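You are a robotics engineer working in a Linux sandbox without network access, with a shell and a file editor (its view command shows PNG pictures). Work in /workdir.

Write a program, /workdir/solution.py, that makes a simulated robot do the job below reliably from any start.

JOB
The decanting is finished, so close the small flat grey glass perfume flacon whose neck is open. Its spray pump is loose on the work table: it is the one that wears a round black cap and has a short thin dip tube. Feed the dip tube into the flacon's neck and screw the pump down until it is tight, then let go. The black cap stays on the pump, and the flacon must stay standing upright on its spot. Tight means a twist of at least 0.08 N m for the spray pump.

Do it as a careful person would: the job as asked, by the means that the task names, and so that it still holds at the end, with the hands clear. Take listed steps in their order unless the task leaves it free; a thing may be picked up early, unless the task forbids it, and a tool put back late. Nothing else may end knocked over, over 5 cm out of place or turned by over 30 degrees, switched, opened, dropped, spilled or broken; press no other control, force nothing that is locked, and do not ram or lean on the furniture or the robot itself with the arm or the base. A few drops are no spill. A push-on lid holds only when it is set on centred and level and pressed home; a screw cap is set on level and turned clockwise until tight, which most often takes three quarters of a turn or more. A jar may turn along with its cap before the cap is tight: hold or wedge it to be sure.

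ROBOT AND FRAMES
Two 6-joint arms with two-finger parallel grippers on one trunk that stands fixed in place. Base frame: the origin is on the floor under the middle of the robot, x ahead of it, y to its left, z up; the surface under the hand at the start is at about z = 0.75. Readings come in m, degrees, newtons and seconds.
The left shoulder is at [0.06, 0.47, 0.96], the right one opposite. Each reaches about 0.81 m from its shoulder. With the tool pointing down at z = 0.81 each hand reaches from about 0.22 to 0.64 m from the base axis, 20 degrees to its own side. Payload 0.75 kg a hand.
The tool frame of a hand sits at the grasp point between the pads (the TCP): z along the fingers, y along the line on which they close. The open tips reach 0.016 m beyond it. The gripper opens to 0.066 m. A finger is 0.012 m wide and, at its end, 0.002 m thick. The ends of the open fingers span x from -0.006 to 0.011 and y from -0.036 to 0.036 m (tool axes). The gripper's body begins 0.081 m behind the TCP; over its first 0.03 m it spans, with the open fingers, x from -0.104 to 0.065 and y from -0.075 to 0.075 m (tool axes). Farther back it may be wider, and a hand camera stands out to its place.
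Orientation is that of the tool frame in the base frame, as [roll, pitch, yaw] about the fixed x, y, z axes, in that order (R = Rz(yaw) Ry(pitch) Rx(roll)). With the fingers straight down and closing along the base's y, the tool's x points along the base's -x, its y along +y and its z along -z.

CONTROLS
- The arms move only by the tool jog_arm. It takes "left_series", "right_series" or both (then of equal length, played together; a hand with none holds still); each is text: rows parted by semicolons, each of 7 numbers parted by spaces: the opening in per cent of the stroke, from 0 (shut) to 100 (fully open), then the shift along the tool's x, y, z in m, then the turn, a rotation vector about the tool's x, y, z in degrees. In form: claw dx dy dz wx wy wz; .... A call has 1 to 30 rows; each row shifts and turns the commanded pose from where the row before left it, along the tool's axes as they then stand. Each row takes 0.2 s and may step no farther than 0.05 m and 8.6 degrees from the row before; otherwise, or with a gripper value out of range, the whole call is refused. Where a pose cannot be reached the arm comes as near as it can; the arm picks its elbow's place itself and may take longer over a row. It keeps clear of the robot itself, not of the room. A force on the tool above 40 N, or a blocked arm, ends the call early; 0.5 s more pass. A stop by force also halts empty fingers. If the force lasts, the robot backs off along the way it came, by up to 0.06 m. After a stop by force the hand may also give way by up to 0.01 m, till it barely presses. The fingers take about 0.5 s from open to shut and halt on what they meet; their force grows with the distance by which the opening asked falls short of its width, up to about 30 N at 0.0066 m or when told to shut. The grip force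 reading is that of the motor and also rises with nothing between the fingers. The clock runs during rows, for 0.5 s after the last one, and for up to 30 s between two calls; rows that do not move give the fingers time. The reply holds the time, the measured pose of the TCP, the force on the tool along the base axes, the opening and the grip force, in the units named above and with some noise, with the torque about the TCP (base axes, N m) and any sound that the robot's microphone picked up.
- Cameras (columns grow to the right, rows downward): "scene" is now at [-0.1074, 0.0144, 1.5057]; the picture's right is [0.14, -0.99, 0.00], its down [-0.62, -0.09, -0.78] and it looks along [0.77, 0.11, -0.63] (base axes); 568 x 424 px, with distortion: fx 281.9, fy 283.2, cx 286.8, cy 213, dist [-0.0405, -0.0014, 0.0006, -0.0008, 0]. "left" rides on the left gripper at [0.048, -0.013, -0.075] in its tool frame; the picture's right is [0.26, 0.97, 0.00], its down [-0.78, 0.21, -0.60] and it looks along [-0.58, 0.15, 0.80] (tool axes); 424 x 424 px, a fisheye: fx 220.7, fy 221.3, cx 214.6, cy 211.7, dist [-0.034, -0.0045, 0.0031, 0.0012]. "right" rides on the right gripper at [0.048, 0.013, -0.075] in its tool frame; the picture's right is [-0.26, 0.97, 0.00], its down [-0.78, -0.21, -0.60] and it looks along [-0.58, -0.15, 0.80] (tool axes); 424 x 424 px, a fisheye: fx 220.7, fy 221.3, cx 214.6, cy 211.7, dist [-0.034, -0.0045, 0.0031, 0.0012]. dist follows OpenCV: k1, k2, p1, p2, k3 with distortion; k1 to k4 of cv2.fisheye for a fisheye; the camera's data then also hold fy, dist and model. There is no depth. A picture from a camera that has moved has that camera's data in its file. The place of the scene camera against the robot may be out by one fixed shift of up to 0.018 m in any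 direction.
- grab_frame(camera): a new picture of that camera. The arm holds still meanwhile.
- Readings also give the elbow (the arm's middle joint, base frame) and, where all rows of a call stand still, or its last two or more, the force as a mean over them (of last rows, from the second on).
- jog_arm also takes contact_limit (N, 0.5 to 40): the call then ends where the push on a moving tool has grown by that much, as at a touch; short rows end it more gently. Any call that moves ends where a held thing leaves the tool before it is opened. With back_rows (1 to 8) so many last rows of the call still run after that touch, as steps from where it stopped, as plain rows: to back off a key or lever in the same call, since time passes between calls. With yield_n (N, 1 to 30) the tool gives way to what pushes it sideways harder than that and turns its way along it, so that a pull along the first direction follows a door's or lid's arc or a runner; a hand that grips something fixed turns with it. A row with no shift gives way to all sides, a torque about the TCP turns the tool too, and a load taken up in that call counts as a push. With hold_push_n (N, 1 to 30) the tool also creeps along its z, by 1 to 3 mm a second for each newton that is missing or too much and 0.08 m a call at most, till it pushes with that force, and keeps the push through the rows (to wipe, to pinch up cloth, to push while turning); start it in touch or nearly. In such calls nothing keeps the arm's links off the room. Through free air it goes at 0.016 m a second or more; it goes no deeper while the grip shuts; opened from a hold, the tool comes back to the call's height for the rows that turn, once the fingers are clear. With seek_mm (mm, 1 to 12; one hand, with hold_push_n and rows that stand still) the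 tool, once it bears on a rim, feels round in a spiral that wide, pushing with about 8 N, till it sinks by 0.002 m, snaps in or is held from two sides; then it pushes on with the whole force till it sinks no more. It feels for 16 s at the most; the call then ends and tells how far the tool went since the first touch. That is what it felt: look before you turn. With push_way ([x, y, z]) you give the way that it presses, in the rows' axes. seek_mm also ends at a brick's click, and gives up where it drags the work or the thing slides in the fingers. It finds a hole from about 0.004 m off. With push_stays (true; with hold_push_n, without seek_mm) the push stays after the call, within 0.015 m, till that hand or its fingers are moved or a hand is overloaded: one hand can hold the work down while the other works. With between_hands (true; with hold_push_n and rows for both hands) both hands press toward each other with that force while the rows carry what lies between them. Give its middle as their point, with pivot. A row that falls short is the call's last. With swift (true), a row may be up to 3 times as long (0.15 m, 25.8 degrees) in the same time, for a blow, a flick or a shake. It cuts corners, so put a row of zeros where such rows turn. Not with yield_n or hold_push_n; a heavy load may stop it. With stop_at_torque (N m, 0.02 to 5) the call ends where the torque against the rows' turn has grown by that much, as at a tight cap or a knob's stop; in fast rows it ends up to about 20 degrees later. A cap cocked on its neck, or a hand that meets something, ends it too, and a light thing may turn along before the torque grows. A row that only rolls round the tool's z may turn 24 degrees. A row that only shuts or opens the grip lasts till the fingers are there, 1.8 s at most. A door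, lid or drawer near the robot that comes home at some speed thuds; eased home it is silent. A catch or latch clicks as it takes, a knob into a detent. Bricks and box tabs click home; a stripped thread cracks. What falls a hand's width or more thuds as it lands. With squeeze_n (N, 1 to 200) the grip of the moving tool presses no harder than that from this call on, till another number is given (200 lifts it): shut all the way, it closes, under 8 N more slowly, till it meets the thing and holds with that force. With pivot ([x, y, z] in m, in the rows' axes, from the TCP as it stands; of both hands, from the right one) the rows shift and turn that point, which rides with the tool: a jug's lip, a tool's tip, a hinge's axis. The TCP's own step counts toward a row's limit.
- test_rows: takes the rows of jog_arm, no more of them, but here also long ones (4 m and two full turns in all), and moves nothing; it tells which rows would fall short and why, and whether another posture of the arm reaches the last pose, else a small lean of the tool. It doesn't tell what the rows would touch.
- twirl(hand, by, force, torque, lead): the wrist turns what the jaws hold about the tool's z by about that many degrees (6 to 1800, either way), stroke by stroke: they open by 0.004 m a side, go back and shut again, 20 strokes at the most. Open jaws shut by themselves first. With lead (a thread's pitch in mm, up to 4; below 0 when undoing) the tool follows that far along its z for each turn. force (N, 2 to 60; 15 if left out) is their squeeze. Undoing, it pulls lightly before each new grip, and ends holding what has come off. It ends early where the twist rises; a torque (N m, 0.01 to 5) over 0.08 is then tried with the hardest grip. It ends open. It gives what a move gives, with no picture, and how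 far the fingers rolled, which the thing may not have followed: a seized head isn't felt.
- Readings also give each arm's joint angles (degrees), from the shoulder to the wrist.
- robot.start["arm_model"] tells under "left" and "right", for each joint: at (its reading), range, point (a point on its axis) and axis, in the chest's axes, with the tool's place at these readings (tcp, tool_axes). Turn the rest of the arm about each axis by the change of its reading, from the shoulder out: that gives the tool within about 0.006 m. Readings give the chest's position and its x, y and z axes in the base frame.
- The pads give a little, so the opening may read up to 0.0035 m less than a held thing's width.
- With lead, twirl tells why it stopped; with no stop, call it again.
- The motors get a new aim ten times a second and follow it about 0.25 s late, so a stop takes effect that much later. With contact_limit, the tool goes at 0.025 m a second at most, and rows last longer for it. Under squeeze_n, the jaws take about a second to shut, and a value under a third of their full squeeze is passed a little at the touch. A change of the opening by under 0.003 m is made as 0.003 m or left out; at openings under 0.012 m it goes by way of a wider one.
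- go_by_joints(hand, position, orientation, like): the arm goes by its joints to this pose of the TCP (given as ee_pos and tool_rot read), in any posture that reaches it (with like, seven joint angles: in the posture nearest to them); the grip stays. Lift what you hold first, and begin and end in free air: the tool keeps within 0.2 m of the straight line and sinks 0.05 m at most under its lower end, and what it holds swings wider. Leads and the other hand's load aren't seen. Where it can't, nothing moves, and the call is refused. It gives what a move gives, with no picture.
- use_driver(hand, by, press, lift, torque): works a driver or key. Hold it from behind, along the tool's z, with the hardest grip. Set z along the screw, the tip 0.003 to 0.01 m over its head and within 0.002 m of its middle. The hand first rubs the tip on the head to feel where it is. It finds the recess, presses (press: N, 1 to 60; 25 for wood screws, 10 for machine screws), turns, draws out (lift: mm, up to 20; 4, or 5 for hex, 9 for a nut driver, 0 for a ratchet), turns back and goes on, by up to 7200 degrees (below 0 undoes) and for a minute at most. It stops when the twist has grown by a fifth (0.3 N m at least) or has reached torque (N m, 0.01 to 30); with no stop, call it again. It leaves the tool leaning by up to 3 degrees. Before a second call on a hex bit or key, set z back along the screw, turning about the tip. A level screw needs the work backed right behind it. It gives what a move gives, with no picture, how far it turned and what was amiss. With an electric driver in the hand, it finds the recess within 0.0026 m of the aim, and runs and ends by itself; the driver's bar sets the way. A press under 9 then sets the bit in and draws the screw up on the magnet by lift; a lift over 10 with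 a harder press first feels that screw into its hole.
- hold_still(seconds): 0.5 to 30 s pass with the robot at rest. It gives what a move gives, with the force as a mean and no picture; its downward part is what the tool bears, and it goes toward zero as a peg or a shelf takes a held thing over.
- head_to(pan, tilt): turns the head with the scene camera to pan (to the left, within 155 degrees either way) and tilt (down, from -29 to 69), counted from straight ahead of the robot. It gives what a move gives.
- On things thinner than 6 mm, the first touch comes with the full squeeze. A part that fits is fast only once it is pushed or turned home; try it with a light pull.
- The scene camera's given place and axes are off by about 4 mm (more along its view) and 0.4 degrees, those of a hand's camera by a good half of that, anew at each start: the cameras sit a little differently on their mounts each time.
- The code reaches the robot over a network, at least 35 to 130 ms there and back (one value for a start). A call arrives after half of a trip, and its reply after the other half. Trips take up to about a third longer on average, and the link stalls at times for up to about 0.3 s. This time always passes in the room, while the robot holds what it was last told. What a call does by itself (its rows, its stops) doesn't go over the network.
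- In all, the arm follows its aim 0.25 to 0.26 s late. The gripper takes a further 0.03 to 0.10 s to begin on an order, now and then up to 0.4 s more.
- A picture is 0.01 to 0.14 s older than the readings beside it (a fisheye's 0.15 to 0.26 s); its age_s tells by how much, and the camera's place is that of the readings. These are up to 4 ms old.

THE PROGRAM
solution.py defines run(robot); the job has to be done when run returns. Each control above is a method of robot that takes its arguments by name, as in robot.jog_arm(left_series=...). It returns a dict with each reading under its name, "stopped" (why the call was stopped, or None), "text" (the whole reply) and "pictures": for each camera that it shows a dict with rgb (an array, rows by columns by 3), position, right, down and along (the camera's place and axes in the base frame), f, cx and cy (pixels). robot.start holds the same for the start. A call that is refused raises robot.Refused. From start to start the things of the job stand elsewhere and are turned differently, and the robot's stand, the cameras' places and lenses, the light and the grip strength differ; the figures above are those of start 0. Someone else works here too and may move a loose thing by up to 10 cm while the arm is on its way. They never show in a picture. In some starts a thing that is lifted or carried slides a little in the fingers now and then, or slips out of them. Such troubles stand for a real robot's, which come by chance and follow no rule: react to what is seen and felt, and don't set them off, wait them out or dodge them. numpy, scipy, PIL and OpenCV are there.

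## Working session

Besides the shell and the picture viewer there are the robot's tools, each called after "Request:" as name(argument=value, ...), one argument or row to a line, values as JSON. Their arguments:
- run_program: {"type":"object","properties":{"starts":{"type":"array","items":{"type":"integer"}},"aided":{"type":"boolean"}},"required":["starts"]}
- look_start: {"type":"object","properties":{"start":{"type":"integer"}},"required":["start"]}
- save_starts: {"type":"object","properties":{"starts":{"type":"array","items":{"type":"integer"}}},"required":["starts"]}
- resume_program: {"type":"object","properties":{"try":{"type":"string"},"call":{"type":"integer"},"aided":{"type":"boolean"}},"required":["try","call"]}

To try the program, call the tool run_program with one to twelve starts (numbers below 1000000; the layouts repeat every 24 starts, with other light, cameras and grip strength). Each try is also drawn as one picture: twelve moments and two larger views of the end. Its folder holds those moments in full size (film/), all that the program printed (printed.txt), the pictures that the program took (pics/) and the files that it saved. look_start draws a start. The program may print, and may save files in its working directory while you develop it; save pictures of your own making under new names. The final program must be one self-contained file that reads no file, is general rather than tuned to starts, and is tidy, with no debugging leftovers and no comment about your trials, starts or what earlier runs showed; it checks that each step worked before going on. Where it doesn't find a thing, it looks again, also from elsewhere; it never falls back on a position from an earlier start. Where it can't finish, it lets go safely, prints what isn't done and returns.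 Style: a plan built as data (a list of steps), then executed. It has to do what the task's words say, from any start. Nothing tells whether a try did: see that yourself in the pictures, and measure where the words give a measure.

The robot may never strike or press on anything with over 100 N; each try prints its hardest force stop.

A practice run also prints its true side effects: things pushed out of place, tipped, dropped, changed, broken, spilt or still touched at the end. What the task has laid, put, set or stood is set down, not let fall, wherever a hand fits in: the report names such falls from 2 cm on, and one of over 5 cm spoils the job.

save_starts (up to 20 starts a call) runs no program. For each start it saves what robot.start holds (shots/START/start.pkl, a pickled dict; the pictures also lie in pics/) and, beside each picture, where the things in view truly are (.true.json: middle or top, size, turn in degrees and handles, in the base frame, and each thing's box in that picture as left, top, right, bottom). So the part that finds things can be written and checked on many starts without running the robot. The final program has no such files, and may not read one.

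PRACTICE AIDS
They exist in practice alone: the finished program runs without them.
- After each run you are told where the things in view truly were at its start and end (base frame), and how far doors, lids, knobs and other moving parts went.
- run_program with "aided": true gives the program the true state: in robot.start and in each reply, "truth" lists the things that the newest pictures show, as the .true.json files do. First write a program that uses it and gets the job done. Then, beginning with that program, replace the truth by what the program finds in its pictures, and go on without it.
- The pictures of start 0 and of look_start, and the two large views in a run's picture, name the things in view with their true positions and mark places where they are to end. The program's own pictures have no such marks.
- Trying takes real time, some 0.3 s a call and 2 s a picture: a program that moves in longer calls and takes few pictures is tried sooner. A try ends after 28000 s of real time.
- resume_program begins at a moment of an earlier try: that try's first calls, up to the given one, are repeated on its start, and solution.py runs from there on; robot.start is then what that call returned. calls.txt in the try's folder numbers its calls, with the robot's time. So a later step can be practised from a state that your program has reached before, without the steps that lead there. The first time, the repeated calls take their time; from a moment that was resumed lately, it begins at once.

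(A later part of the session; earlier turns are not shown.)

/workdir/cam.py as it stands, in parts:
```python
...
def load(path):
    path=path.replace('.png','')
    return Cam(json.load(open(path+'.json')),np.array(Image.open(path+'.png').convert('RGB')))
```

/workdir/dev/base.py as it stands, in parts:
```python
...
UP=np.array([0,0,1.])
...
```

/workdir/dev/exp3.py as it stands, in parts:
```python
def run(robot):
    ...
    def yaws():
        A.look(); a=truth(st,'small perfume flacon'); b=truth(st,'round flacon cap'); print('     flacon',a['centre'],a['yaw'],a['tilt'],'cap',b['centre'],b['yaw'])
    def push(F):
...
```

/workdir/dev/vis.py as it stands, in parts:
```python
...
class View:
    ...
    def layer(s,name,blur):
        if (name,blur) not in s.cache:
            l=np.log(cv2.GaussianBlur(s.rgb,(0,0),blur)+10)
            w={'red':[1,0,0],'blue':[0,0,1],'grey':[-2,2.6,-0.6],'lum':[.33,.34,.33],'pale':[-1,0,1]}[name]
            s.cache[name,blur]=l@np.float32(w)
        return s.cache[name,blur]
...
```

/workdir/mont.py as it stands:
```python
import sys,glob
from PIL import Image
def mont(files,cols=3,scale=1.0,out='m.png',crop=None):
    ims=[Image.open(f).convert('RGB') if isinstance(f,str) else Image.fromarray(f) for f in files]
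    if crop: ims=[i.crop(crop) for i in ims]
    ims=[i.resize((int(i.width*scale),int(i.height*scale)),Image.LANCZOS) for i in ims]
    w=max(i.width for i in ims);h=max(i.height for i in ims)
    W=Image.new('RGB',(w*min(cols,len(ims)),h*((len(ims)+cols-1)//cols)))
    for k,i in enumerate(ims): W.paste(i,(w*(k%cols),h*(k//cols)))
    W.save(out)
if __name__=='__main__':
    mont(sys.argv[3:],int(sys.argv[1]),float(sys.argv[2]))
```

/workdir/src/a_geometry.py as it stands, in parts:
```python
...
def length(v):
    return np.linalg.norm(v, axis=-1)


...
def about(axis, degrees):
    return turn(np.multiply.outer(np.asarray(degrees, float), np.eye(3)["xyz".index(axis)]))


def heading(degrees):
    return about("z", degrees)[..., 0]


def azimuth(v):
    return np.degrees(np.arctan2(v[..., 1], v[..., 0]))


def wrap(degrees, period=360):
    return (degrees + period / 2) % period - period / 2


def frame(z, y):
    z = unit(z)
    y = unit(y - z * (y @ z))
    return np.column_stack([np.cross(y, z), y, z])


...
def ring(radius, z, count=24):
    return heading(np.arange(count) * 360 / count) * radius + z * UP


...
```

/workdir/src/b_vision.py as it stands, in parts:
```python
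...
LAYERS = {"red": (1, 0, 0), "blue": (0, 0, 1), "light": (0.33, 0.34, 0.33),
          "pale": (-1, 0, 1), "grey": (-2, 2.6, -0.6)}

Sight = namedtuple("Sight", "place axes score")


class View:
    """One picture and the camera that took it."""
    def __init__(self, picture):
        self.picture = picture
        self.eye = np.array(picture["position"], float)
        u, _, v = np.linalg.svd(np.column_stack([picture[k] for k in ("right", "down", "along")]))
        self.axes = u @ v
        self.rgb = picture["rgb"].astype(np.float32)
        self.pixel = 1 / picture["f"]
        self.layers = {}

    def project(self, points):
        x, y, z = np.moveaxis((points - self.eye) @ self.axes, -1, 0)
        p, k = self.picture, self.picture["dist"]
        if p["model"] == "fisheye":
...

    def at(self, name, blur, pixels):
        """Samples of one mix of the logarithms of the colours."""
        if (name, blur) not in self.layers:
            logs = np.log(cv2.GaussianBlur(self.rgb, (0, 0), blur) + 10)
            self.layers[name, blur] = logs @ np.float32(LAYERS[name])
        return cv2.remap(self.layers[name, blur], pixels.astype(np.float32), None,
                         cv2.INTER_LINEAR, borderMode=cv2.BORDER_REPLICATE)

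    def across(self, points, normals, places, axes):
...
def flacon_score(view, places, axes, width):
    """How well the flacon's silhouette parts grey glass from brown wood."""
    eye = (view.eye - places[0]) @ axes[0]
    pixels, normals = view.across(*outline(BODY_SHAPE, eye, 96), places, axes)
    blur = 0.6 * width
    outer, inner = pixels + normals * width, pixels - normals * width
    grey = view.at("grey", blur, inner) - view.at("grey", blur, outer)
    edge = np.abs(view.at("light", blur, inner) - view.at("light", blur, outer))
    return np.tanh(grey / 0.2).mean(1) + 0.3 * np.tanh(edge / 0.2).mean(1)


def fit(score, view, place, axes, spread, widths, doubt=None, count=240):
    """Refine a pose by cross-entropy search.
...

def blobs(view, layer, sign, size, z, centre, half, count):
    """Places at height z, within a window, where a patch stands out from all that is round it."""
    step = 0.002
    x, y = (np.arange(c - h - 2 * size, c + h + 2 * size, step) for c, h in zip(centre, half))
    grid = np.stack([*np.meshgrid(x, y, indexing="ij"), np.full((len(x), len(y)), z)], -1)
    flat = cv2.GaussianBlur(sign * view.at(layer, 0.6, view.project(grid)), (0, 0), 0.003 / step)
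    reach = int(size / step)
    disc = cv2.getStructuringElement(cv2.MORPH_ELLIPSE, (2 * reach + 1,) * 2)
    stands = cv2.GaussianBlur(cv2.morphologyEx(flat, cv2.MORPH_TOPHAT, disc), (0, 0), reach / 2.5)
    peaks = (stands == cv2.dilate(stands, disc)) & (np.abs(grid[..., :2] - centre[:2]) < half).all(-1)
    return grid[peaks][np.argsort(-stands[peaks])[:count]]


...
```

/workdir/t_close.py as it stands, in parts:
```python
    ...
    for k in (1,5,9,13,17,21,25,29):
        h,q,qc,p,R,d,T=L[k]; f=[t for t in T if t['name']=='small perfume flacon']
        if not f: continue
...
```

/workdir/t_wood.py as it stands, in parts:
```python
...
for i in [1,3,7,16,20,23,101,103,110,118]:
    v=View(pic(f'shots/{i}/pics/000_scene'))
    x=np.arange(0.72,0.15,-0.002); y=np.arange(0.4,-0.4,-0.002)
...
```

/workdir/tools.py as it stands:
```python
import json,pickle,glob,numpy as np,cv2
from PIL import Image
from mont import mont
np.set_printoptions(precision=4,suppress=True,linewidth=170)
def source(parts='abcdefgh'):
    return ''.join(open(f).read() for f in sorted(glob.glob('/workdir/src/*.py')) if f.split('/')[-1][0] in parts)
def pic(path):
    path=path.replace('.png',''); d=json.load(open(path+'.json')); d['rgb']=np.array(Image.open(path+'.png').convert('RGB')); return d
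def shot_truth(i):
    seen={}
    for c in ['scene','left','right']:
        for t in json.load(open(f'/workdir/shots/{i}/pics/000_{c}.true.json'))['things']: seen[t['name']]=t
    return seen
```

View /workdir/m.png

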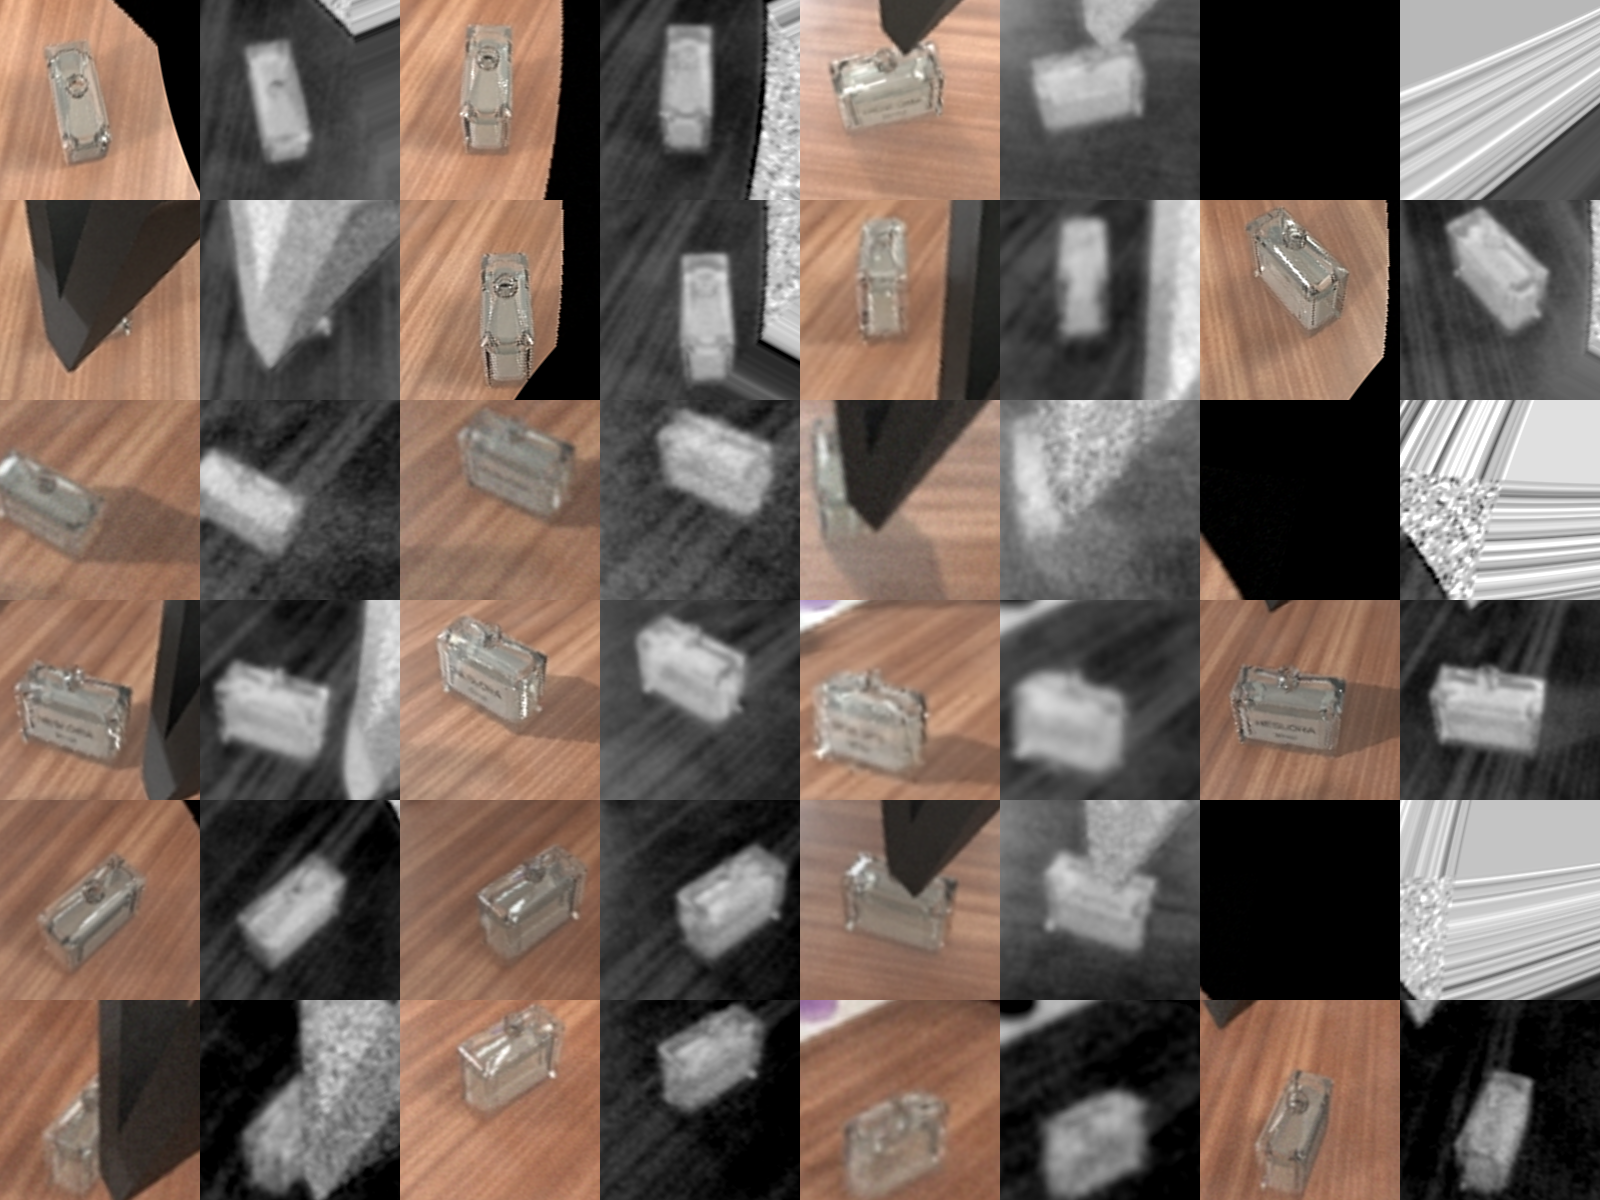

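```bash
cd /workdir; python - <<'E'
s=open('src/b_vision.py').read()
s=s.replace('''        self.layers = {}

''','''        self.layers = {}
        tints = self.layer("grey", 1.5)
        self.wood = np.median(tints[(tints < -0.2) & (tints > -0.9) & (self.layer("light", 1.5) > 4)])

''')
s=s.replace('''    def at(self, name, blur, pixels):
        """Samples of one mix of the logarithms of the colours."""
        if (name, blur) not in self.layers:
            logs = np.log(cv2.GaussianBlur(self.rgb, (0, 0), blur) + 10)
            self.layers[name, blur] = logs @ np.float32(LAYERS[name])
        return cv2.remap(self.layers[name, blur], pixels.astype(np.float32), None,
                         cv2.INTER_LINEAR, borderMode=cv2.BORDER_REPLICATE)
''','''    def layer(self, name, blur):
        """One mix of the logarithms of the colours."""
        if (name, blur) not in self.layers:
            logs = np.log(cv2.GaussianBlur(self.rgb, (0, 0), blur) + 10)
            self.layers[name, blur] = logs @ np.float32(LAYERS[name])
        return self.layers[name, blur]

    def at(self, name, blur, pixels):
        return cv2.remap(self.layer(name, blur), pixels.astype(np.float32), None,
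                         cv2.INTER_LINEAR, borderMode=cv2.BORDER_REPLICATE)

    def greyness(self, blur, pixels):
        """About 0 on the table's wood, and 1 on what is black, grey or white."""
        return np.clip(1.25 * (1 - self.at("grey", blur, pixels) / self.wood), -0.3, 1)

    def wood_round(self, place, radius):
        """How much of the table round a place is bare wood."""
        pixels = self.project(ring(radius, 0, 48)[None] + [place[0], place[1], TABLE])
        return float(np.clip(3 * (0.85 - self.greyness(1.0, pixels)), 0, 1).mean())
''')
s=s.replace('''    grey = view.at("grey", blur, inner) - view.at("grey", blur, outer)
    edge = np.abs(view.at("light", blur, inner) - view.at("light", blur, outer))
    return np.tanh(grey / 0.2).mean(1) + 0.3 * np.tanh(edge / 0.2).mean(1)
''','''    grey = view.greyness(blur, inner) - view.greyness(blur, outer)
    step = np.abs(view.at("light", blur, inner) - view.at("light", blur, outer))
    return (np.tanh(grey / 0.5) * np.clip(2 - step / 0.5, 0, 1)).mean(1)
''')
i=s.index('def blobs')
s=s[:i]+'''def table_map(centre, half, z):
    x, y = (np.arange(c - h, c + h, MAP_STEP) for c, h in zip(centre, half))
    return np.stack([*np.meshgrid(x, y, indexing="ij"), np.full((len(x), len(y)), z)], -1)


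def disc(radius):
    return cv2.getStructuringElement(cv2.MORPH_ELLIPSE, (2 * int(radius / MAP_STEP) + 1,) * 2)


def blobs(view, grid, values, size):
    """Places of a map where a patch stands out from the bare wood round it, the plainest first."""
    values = cv2.GaussianBlur(values, (0, 0), 0.003 / MAP_STEP)
    stands = cv2.morphologyEx(values, cv2.MORPH_TOPHAT, disc(size))
    stands = cv2.GaussianBlur(stands, (0, 0), 0.3 * size / MAP_STEP)
    peaks = (stands == cv2.dilate(stands, disc(0.6 * size))) & (stands > 0.05)
    marks = [mark * view.wood_round(spot, 1.5 * size) ** 2 for spot, mark in zip(grid[peaks], stands[peaks])]
    return grid[peaks][np.argsort(marks)[::-1][:5]]


def search(score, view, spots, poses, size, height_doubt):
    """Fits of a thing that rests on the table at one of the spots, turned like one of the poses."""
    found = []
    for spot in spots:
        pixel = view.pixel * length(spot - view.eye)
        widths = [max(1.0, round(2 * w / pixel) / 2) for w in (0.003, 0.002, 0.001)]
        starts = [fit(score, view, spot, axes, (0.004, 0.004, 0, 0, 0, 12), widths[:1] * 3, count=60)
                  for axes in poses]
        for start in sorted(starts, key=lambda sight: -sight.score)[:2]:
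            sight = fit(score, view, start.place, start.axes, (0.003, 0.003, height_doubt, 0, 0, 8),
                        np.repeat(widths, 3), count=120)
            found.append(sight._replace(score=sight.score * min(1, 1.3 * view.wood_round(spot, size))))
    return sorted(found, key=lambda sight: -sight.score)


def search_pump(view, centre, half, height_doubt=0.002):
    grid = table_map(centre, half, TABLE + CAP_RADIUS)
    spots = blobs(view, grid, -view.at("red", 0.6, view.project(grid)), 0.02)
    poses = [frame(heading(a), UP) for a in range(0, 360, 30)]
    return search(pump_score, view, spots, poses, 0.035, height_doubt)


def search_flacon(view, centre, half, height_doubt=0.002):
    grid = table_map(centre, half, TABLE + FLACON_HEIGHT / 2)
    pixels = view.project(grid)
    light = view.at("light", 0.6, pixels)
    glass = view.greyness(0.6, pixels) * (light > np.median(light) - 0.8)
    spots = blobs(view, grid, glass.astype(np.float32), 0.035) + UP * FLACON_HEIGHT / 2
    return search(flacon_score, view, spots, about("z", range(0, 180, 30)), 0.05, height_doubt)
'''
s=s.replace('''
Sight = named''','''MAP_STEP = 0.002

Sight = named''')
open('src/b_vision.py','w').write(s)
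E
cat > t_scene.py <<'E'
from tools import *
import time
exec(source('ab'))
for i in list(range(24))+list(range(100,120)):
    T=shot_truth(i); v=View(pic(f'shots/{i}/pics/000_scene')); t0=time.time()
    c=np.array([0.42,0]); h=np.array([0.23,0.32])
    P=search_pump(v,c,h); F=search_flacon(v,c,h)
    def rep(S,t,az):
        e=S[0].place-t; other=[s for s in S if length(s.place-S[0].place)>0.02]
        return '%s %4.0f %.2f/%.2f %s'%((e*1000).round(0)[:2],az,S[0].score,other[0].score if other else 0,'BAD' if length(e)>0.03 or abs(az)>25 else '')
    if 'round flacon cap' not in T or 'small perfume flacon' not in T: continue
    p=T['round flacon cap']; f=T['small perfume flacon']
    print(i,'P',rep(P,np.array(p['centre']),wrap(azimuth(P[0].axes[:,2])-(p['yaw']-90))),'| F',rep(F,np.array(f['centre'])+UP*.026,wrap(azimuth(F[0].axes[:,0])-f['yaw'],180)))
E
python t_scene.py
```

```text
0 P [  79. -276.]  171 0.74/0.50 BAD | F [ 6. -9.]   -6 0.60/0.29 
1 P [-11.  -2.]    1 0.78/0.48  | F [-3. -3.]   -1 0.66/0.32 
2 P [-4. 14.]    1 0.75/0.25  | F [ 5. 12.]    2 0.65/0.28 
3 P [  78. -176.] -129 0.39/0.36 BAD | F [ 4. 11.]   25 0.47/0.33 BAD
4 P [  26. -247.]  179 0.91/0.89 BAD | F [10. -9.]   -2 0.51/0.34 
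5 P [ 57. 191.] -143 0.77/0.75 BAD | F [ 6. -6.]    2 0.77/0.30 
6 P [  68. -335.]   -4 0.71/0.54 BAD | F [15.  1.]    1 0.67/0.43 
7 P [ 3. 15.]   -0 0.86/0.46  | F [ 5. 16.]   -1 0.49/0.37 
8 P [16. -8.]    1 0.67/0.55  | F [20. -8.]   -1 0.45/0.30 
9 P [8. 6.]    1 0.77/0.48  | F [16.  5.]   -2 0.75/0.36 
10 P [  39. -270.]  174 1.01/0.75 BAD | F [ 1. -0.]    2 0.61/0.39 
11 P [-2. -6.]    1 0.74/0.49  | F [ 2. -8.]   -4 0.60/0.29 
12 P [8. 2.]   -3 0.76/0.48  | F [12.  4.]   -2 0.64/0.29 
13 P [ 2. -5.]   -0 0.74/0.43  | F [11. -5.]    2 0.67/0.37 
14 P [-1.  9.]    1 0.76/0.69  | F [-1. 10.]    5 0.70/0.56 
15 P [20.  5.]   -1 0.82/0.55  | F [24.  5.]    2 0.51/0.40 
16 P [  7. -15.]   -2 0.74/0.49  | F [-2. -9.]    1 0.56/0.31 
17 P [3. 6.]   -1 0.87/0.79  | F [3. 8.]    4 0.67/0.40 
18 P [16. 20.]   -1 0.88/0.81  | F [21. 19.]    1 0.56/0.39 
19 P [3. 7.]   -1 0.98/0.67  | F [9. 6.]    1 0.54/0.33 
20 P [ -2. -12.]    0 0.62/0.53  | F [  2. -13.]    6 0.78/0.39 
21 P [-11.  -1.]    1 0.77/0.60  | F [-3. -1.]   -2 0.70/0.44 
22 P [-16.   1.]   -4 0.81/0.57  | F [ 218. -355.]  -71 0.45/0.45 BAD
23 P [  56. -286.]  171 0.80/0.79 BAD | F [ 4. -4.]   -1 0.45/0.27 
100 P [  26. -232.]  179 0.73/0.70 BAD | F [-3. -6.]    1 0.64/0.38 
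101 P [20.  2.]   -2 0.71/0.50  | F [17.  0.]   -5 0.56/0.30 
102 P [-1. -1.] -178 0.66/0.44 BAD | F [12.  1.]   -1 0.59/0.34 
103 P [24.  1.]   -3 0.64/0.58  | F [  85. -175.]   52 0.47/0.42 BAD
104 P [-0.  8.]   -0 0.78/0.71  | F [5. 9.]    3 0.50/0.32 
105 P [-3. 10.]    1 0.88/0.48  | F [4. 9.]   -0 0.67/0.26 
106 P [2. 5.]    1 0.63/0.57  | F [7. 6.]    0 0.46/0.24 
107 P [-4. -3.]    4 0.88/0.56  | F [ 0. -7.]   -1 0.49/0.21 
108 P [0. 0.]    1 0.75/0.50  | F [10. -2.]   -4 0.58/0.26 
109 P [-5. -5.]    3 0.72/0.51  | F [ 1. -8.]    5 0.70/0.28 
110 P [ 12. 199.] -140 0.78/0.72 BAD | F [6. 5.]    2 0.70/0.46 
111 P [11.  5.]    1 0.88/0.53  | F [17.  5.]    2 0.64/0.37 
112 P [9. 3.]    0 0.55/0.44  | F [12.  3.]   -4 0.63/0.36 
113 P [9. 9.]    0 0.86/0.73  | F [16.  8.]    2 0.69/0.34 
114 P [  90. -262.]  175 0.82/0.67 BAD | F [15. 15.]    1 0.48/0.43 
115 P [ 82. 195.] -130 0.72/0.68 BAD | F [18. -3.]   -0 0.68/0.44 
116 P [3. 2.]   -3 0.81/0.52  | F [5. 1.]   -1 0.69/0.33 
117 P [ 2. -8.]   -1 0.64/0.61  | F [ 7. -5.]    3 0.58/0.33 
119 P [-20.   8.]    1 0.77/0.46  | F [-24.   8.]   17 0.42/0.31 
```

```bash
cd /workdir; cat > t_finger.py <<'E'
from tools import *
exec(source('ab'))
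L=pickle.load(open('runs/018_start1/log.pkl','rb'))
ims=[]
for k in (2,):
    h,q,qc,p,R,d,T=L[k]; v=View(d); print(h,R.T@(v.eye-p))
    for x in (0.006,0.015):
        y=np.arange(-0.09,0.09,0.00025); z=np.arange(0.03,-0.10,-0.00025)
        Z,Y=np.meshgrid(z,y,indexing='ij'); g=p+np.stack([np.full_like(Y,x),Y,Z],-1)@R.T
        uv=v.project(g).astype(np.float32); im=cv2.remap(d['rgb'],uv[...,0],uv[...,1],cv2.INTER_CUBIC)
        im=(255*(im/255.)**0.55).astype(np.uint8)
        im[::40]=(0,255,0); im[:,::40]=(0,255,0); im[120]=(255,0,0); im[:,360]=(255,0,0)
        ims.append(im)
mont(ims,2,1)
E
python t_finger.py
```

```text
right [ 0.0481  0.013  -0.0749]
```

View /workdir/m.png

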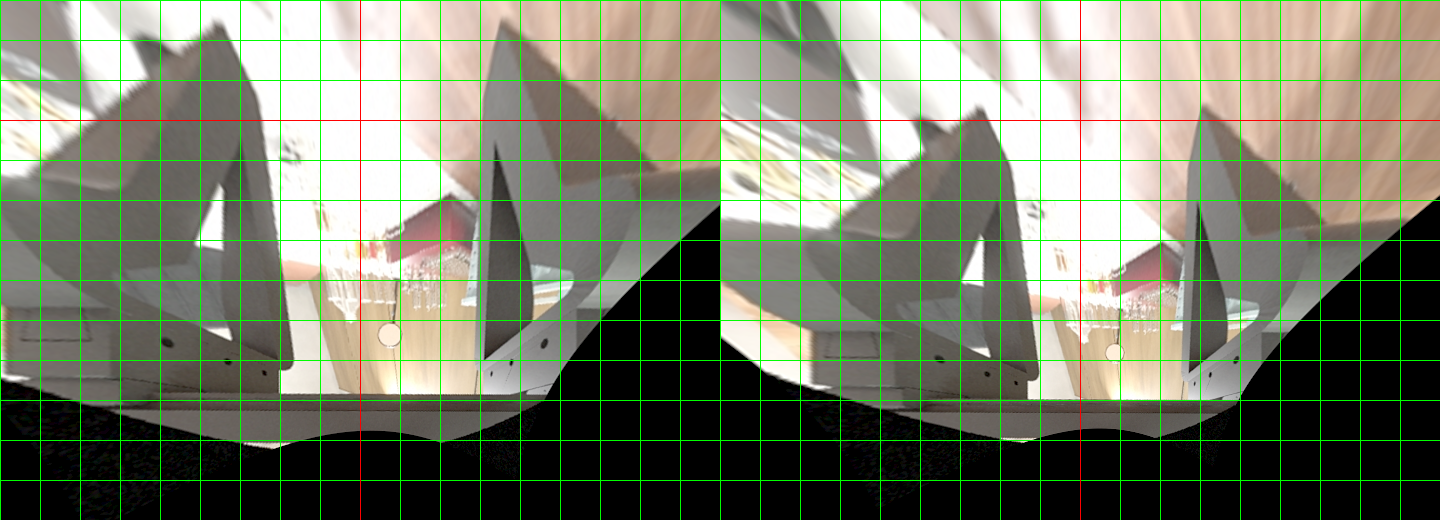

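```bash
cd /workdir; python - <<'E'
from tools import *
a=np.array(Image.open('runs/008_start22/pics/076_right.png').convert('RGB'))[150:330,200:424]
b=np.array(Image.open('shots/110/pics/000_scene.png').convert('RGB'))
print(glob.glob('runs/012_start22/film/*')[:20])
def g(x): return (255*(x/255.)**0.55).astype(np.uint8)
v=cv2.resize(g(a),None,fx=3.2,fy=3.2,interpolation=cv2.INTER_CUBIC)
w=cv2.resize(g(b[130:290,150:400]),None,fx=3.2,fy=3.2,interpolation=cv2.INTER_CUBIC)
f=sorted(glob.glob('runs/012_start22/film/*'))
mont([v,w,g(np.array(Image.open(f[-1]).convert('RGB'))),g(np.array(Image.open(f[-2]).convert('RGB')))],2,1)
E
```

```text
['runs/012_start22/film/07_154s.png', 'runs/012_start22/film/06_146s.png', 'runs/012_start22/film/09_171s.png', 'runs/012_start22/film/08_162s.png', 'runs/012_start22/film/11_189s.png', 'runs/012_start22/film/10_180s.png', 'runs/012_start22/film/03_131s.png', 'runs/012_start22/film/04_138s.png', 'runs/012_start22/film/00_105s.png', 'runs/012_start22/film/01_116s.png', 'runs/012_start22/film/05_146s.png', 'runs/012_start22/film/02_123s.png']
```

View /workdir/m.png

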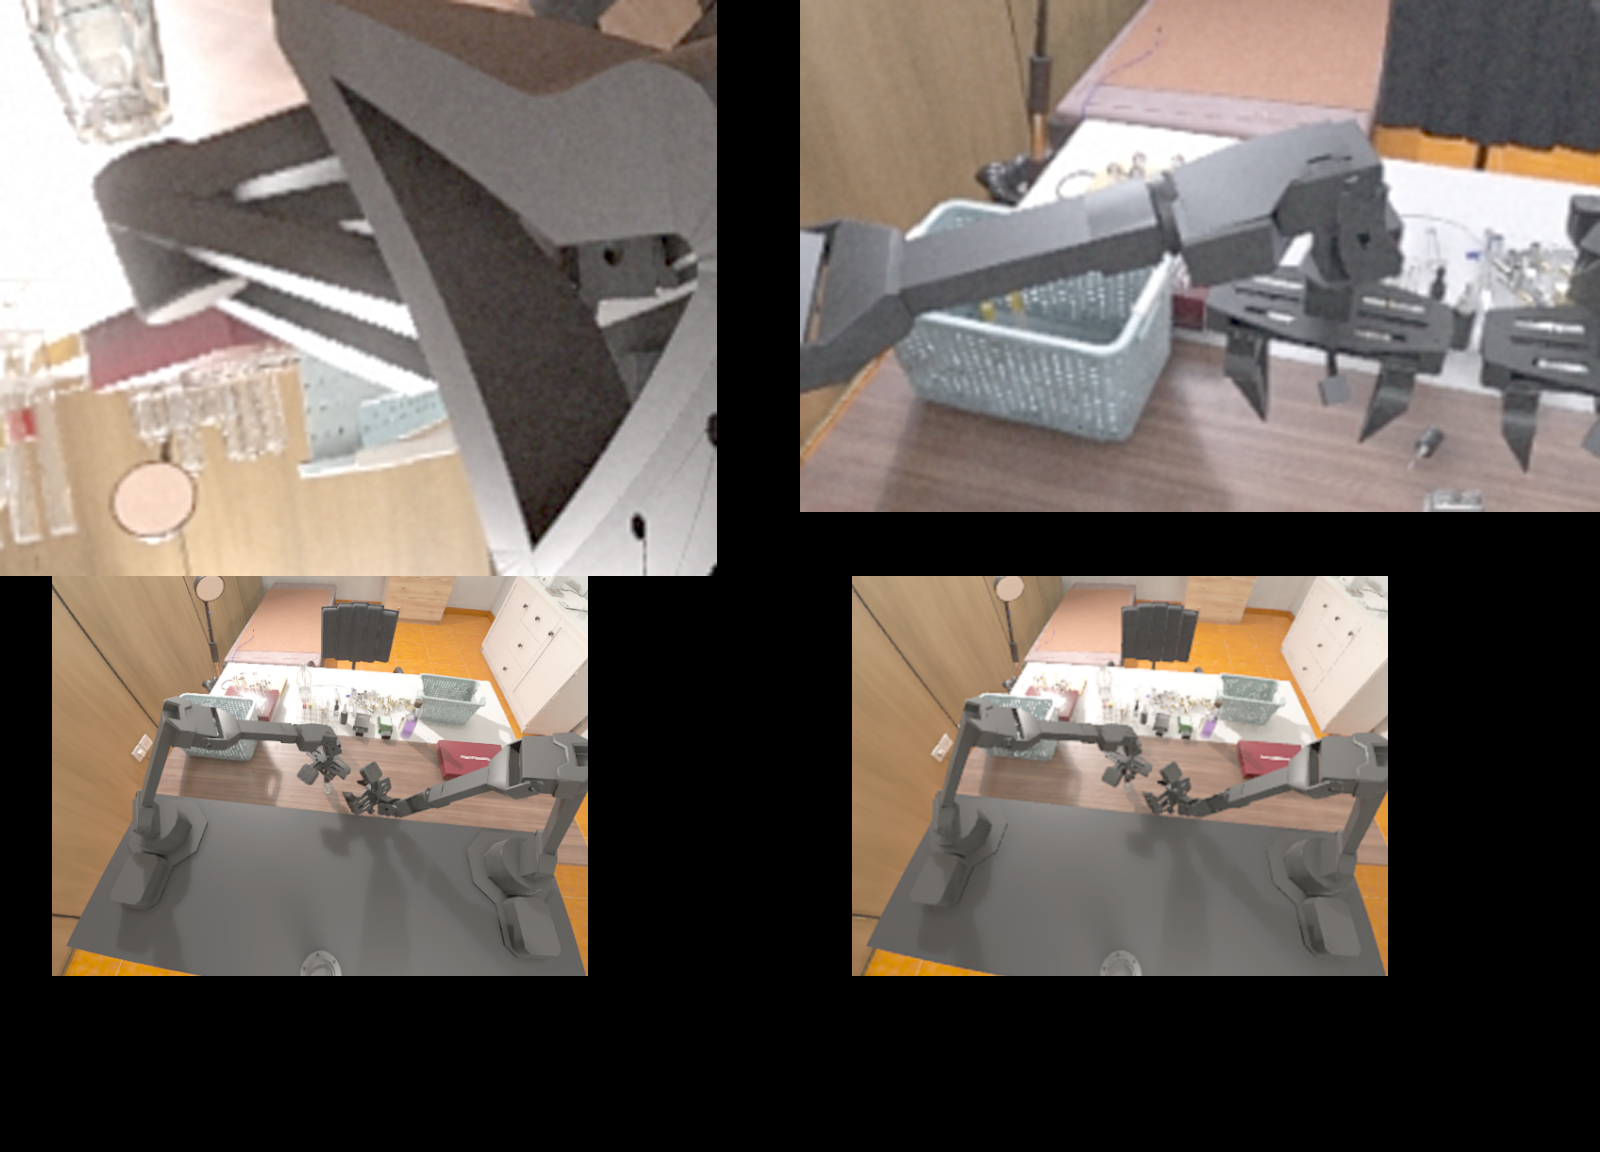

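```bash
cd /workdir; cat dev/exp2.py | head -50; grep -h "hold_push\|stopped" runs/01[0-7]*/calls.txt | cut -c1-220 | head -12; python - <<'E'
import pickle
s=pickle.load(open('shots/0/start.pkl','rb'))
print([k for k in s]); print({k:v for k,v in s['pictures']['left'].items() if k!='rgb'}); print(s['arm_model']['left'])
E
```

```text
def extra(r):
    ks=('time','left_','right_','chest','head','left joints','right joints')
    return [l for l in r['text'].split('\n') if not l.startswith(ks)]
def run(robot):
    st={'r':robot.start,'truth':robot.start.get('truth')}; L=Arm(robot,'left',st); A=Arm(robot,'right',st); H=L; H.claw=0
    def back(q6):
        H.grip(0.034,still=2); q=H.q; q[5]=q6; H.follow([q],still=1)
        c,a=see_pump(H,H.p+H.R[:,2]*0.009,-UP,False); c=c-H.R@[-0.001,0.002,0]; c[2]=0.8175
        H.to(c,tol=0.001); H.grip(0,squeeze_n=30)
    def push(F):
        p0=H.p; J=H.K.fk(H.q,True)[0]; tau=-J[2]; base=H.q+H.mid+PLAY*np.sign(tau); k=np.array([5,5.4,7,1,1,1.])
        base=np.where(np.abs(tau)>0.05,base,H.qc)
        H.command([base+tau*F/k],still=1); print('push',F,H.get('ft_force'),(H.p-p0)*1000,H.qc-H.q)
    def turn(d,**kw):
        rows=['0 0 0 0 0 0 %.3f'%(d/abs(d)*kw.get('rate',20))]*int(abs(d)/kw.pop('rate',20)); q0=H.q
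        r=st['r']=robot.jog_arm(left_series=';'.join(rows),**kw); q=H.q
        H.qc[5]=q[5]
        print('turn',d,kw,'went',(q-q0)[5].round(1),H.get('ft_force'),H.get('ft_torque')[2],extra(r))
    def relax(): H.command([np.r_[(H.q+H.mid)[:5],H.qc[5]]])
    back(45); push(24); A.look(); show(st)
    for T in (0.04,0.07,0.10,0.14,0.2):
        turn(-2,rate=2); turn(32,rate=4,stop_at_torque=T); A.look(); show(st)
        if H.get('ft_force')[2]<16: push(24)
    for k in range(2):
        if k: back(-160); push(18)
        turn(-int((40-H.q[5])/20)*20); A.look(); show(st)
        relax()
    back(-160); push(18); turn(-120); A.look(); show(st); relax()
    H.to(H.p+UP*0.012); A.look(); show(st)
['stopped', 'text', 'time', 'left_ee_pos', 'left_tool_rot', 'left_ft_force', 'left_ft_torque', 'left_gripper_width', 'left_grip_force', 'left_joint angles', 'left_elbow', 'right_ee_pos', 'right_tool_rot', 'right_ft_force', 'right_ft_torque', 'right_gripper_width', 'right_grip_force', 'right_joint angles', 'right_elbow', 'chest position', 'chest axes', 'head pan, tilt', 'pictures', 'arm_model']
{'position': array([0.2946, 0.0804, 1.1211]), 'right': array([-0.254 ,  0.9672,  0.0109]), 'down': array([0.7812, 0.1985, 0.592 ]), 'along': array([ 0.5703,  0.1588, -0.8059]), 'f': 220.7, 'cx': 214.6, 'cy': 211.7, 'fy': 221.3, 'dist': array([-0.034 , -0.0045,  0.0031,  0.0012]), 'model': 'fisheye', 'age_s': 0.194}
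{'at': [53.17, 23.58, 0.0, 59.67, 0.04, 97.47, 53.07], 'range': [[-175.0, 175.0], [-104.0, 70.0], [0.0, 0.0], [2.0, 178.0], [-175.0, 175.0], [-105.0, 126.0], [-175.0, 175.0]], 'point': [[0.06, 0.47, -0.048], [0.06, 0.47, 0.0], [0.06, 0.47, 0.0], [0.1646, 0.3303, 0.2511], [0.2837, 0.1713, 0.2747], [0.3432, 0.0918, 0.2864], [0.3424, 0.0928, 0.1817]], 'axis': [[0.0, 0.0, -1.0], [0.8004, 0.5994, 0.0], [0.0, 0.0, 0.0], [0.8004, 0.5994, 0.0], [-0.5953, 0.7949, -0.1176], [0.8005, 0.5994, -0.0006], [0.0079, -0.0096, 0.9999]], 'slides': [False, False, False, False, False, False, False], 'tcp': [0.3417, 0.0937, 0.0867], 'tool_axes': [[-1.0, 0.001, 0.0071], [0.0011, 1.0, 0.0096], [-0.0071, 0.0096, -0.9999]]}
```

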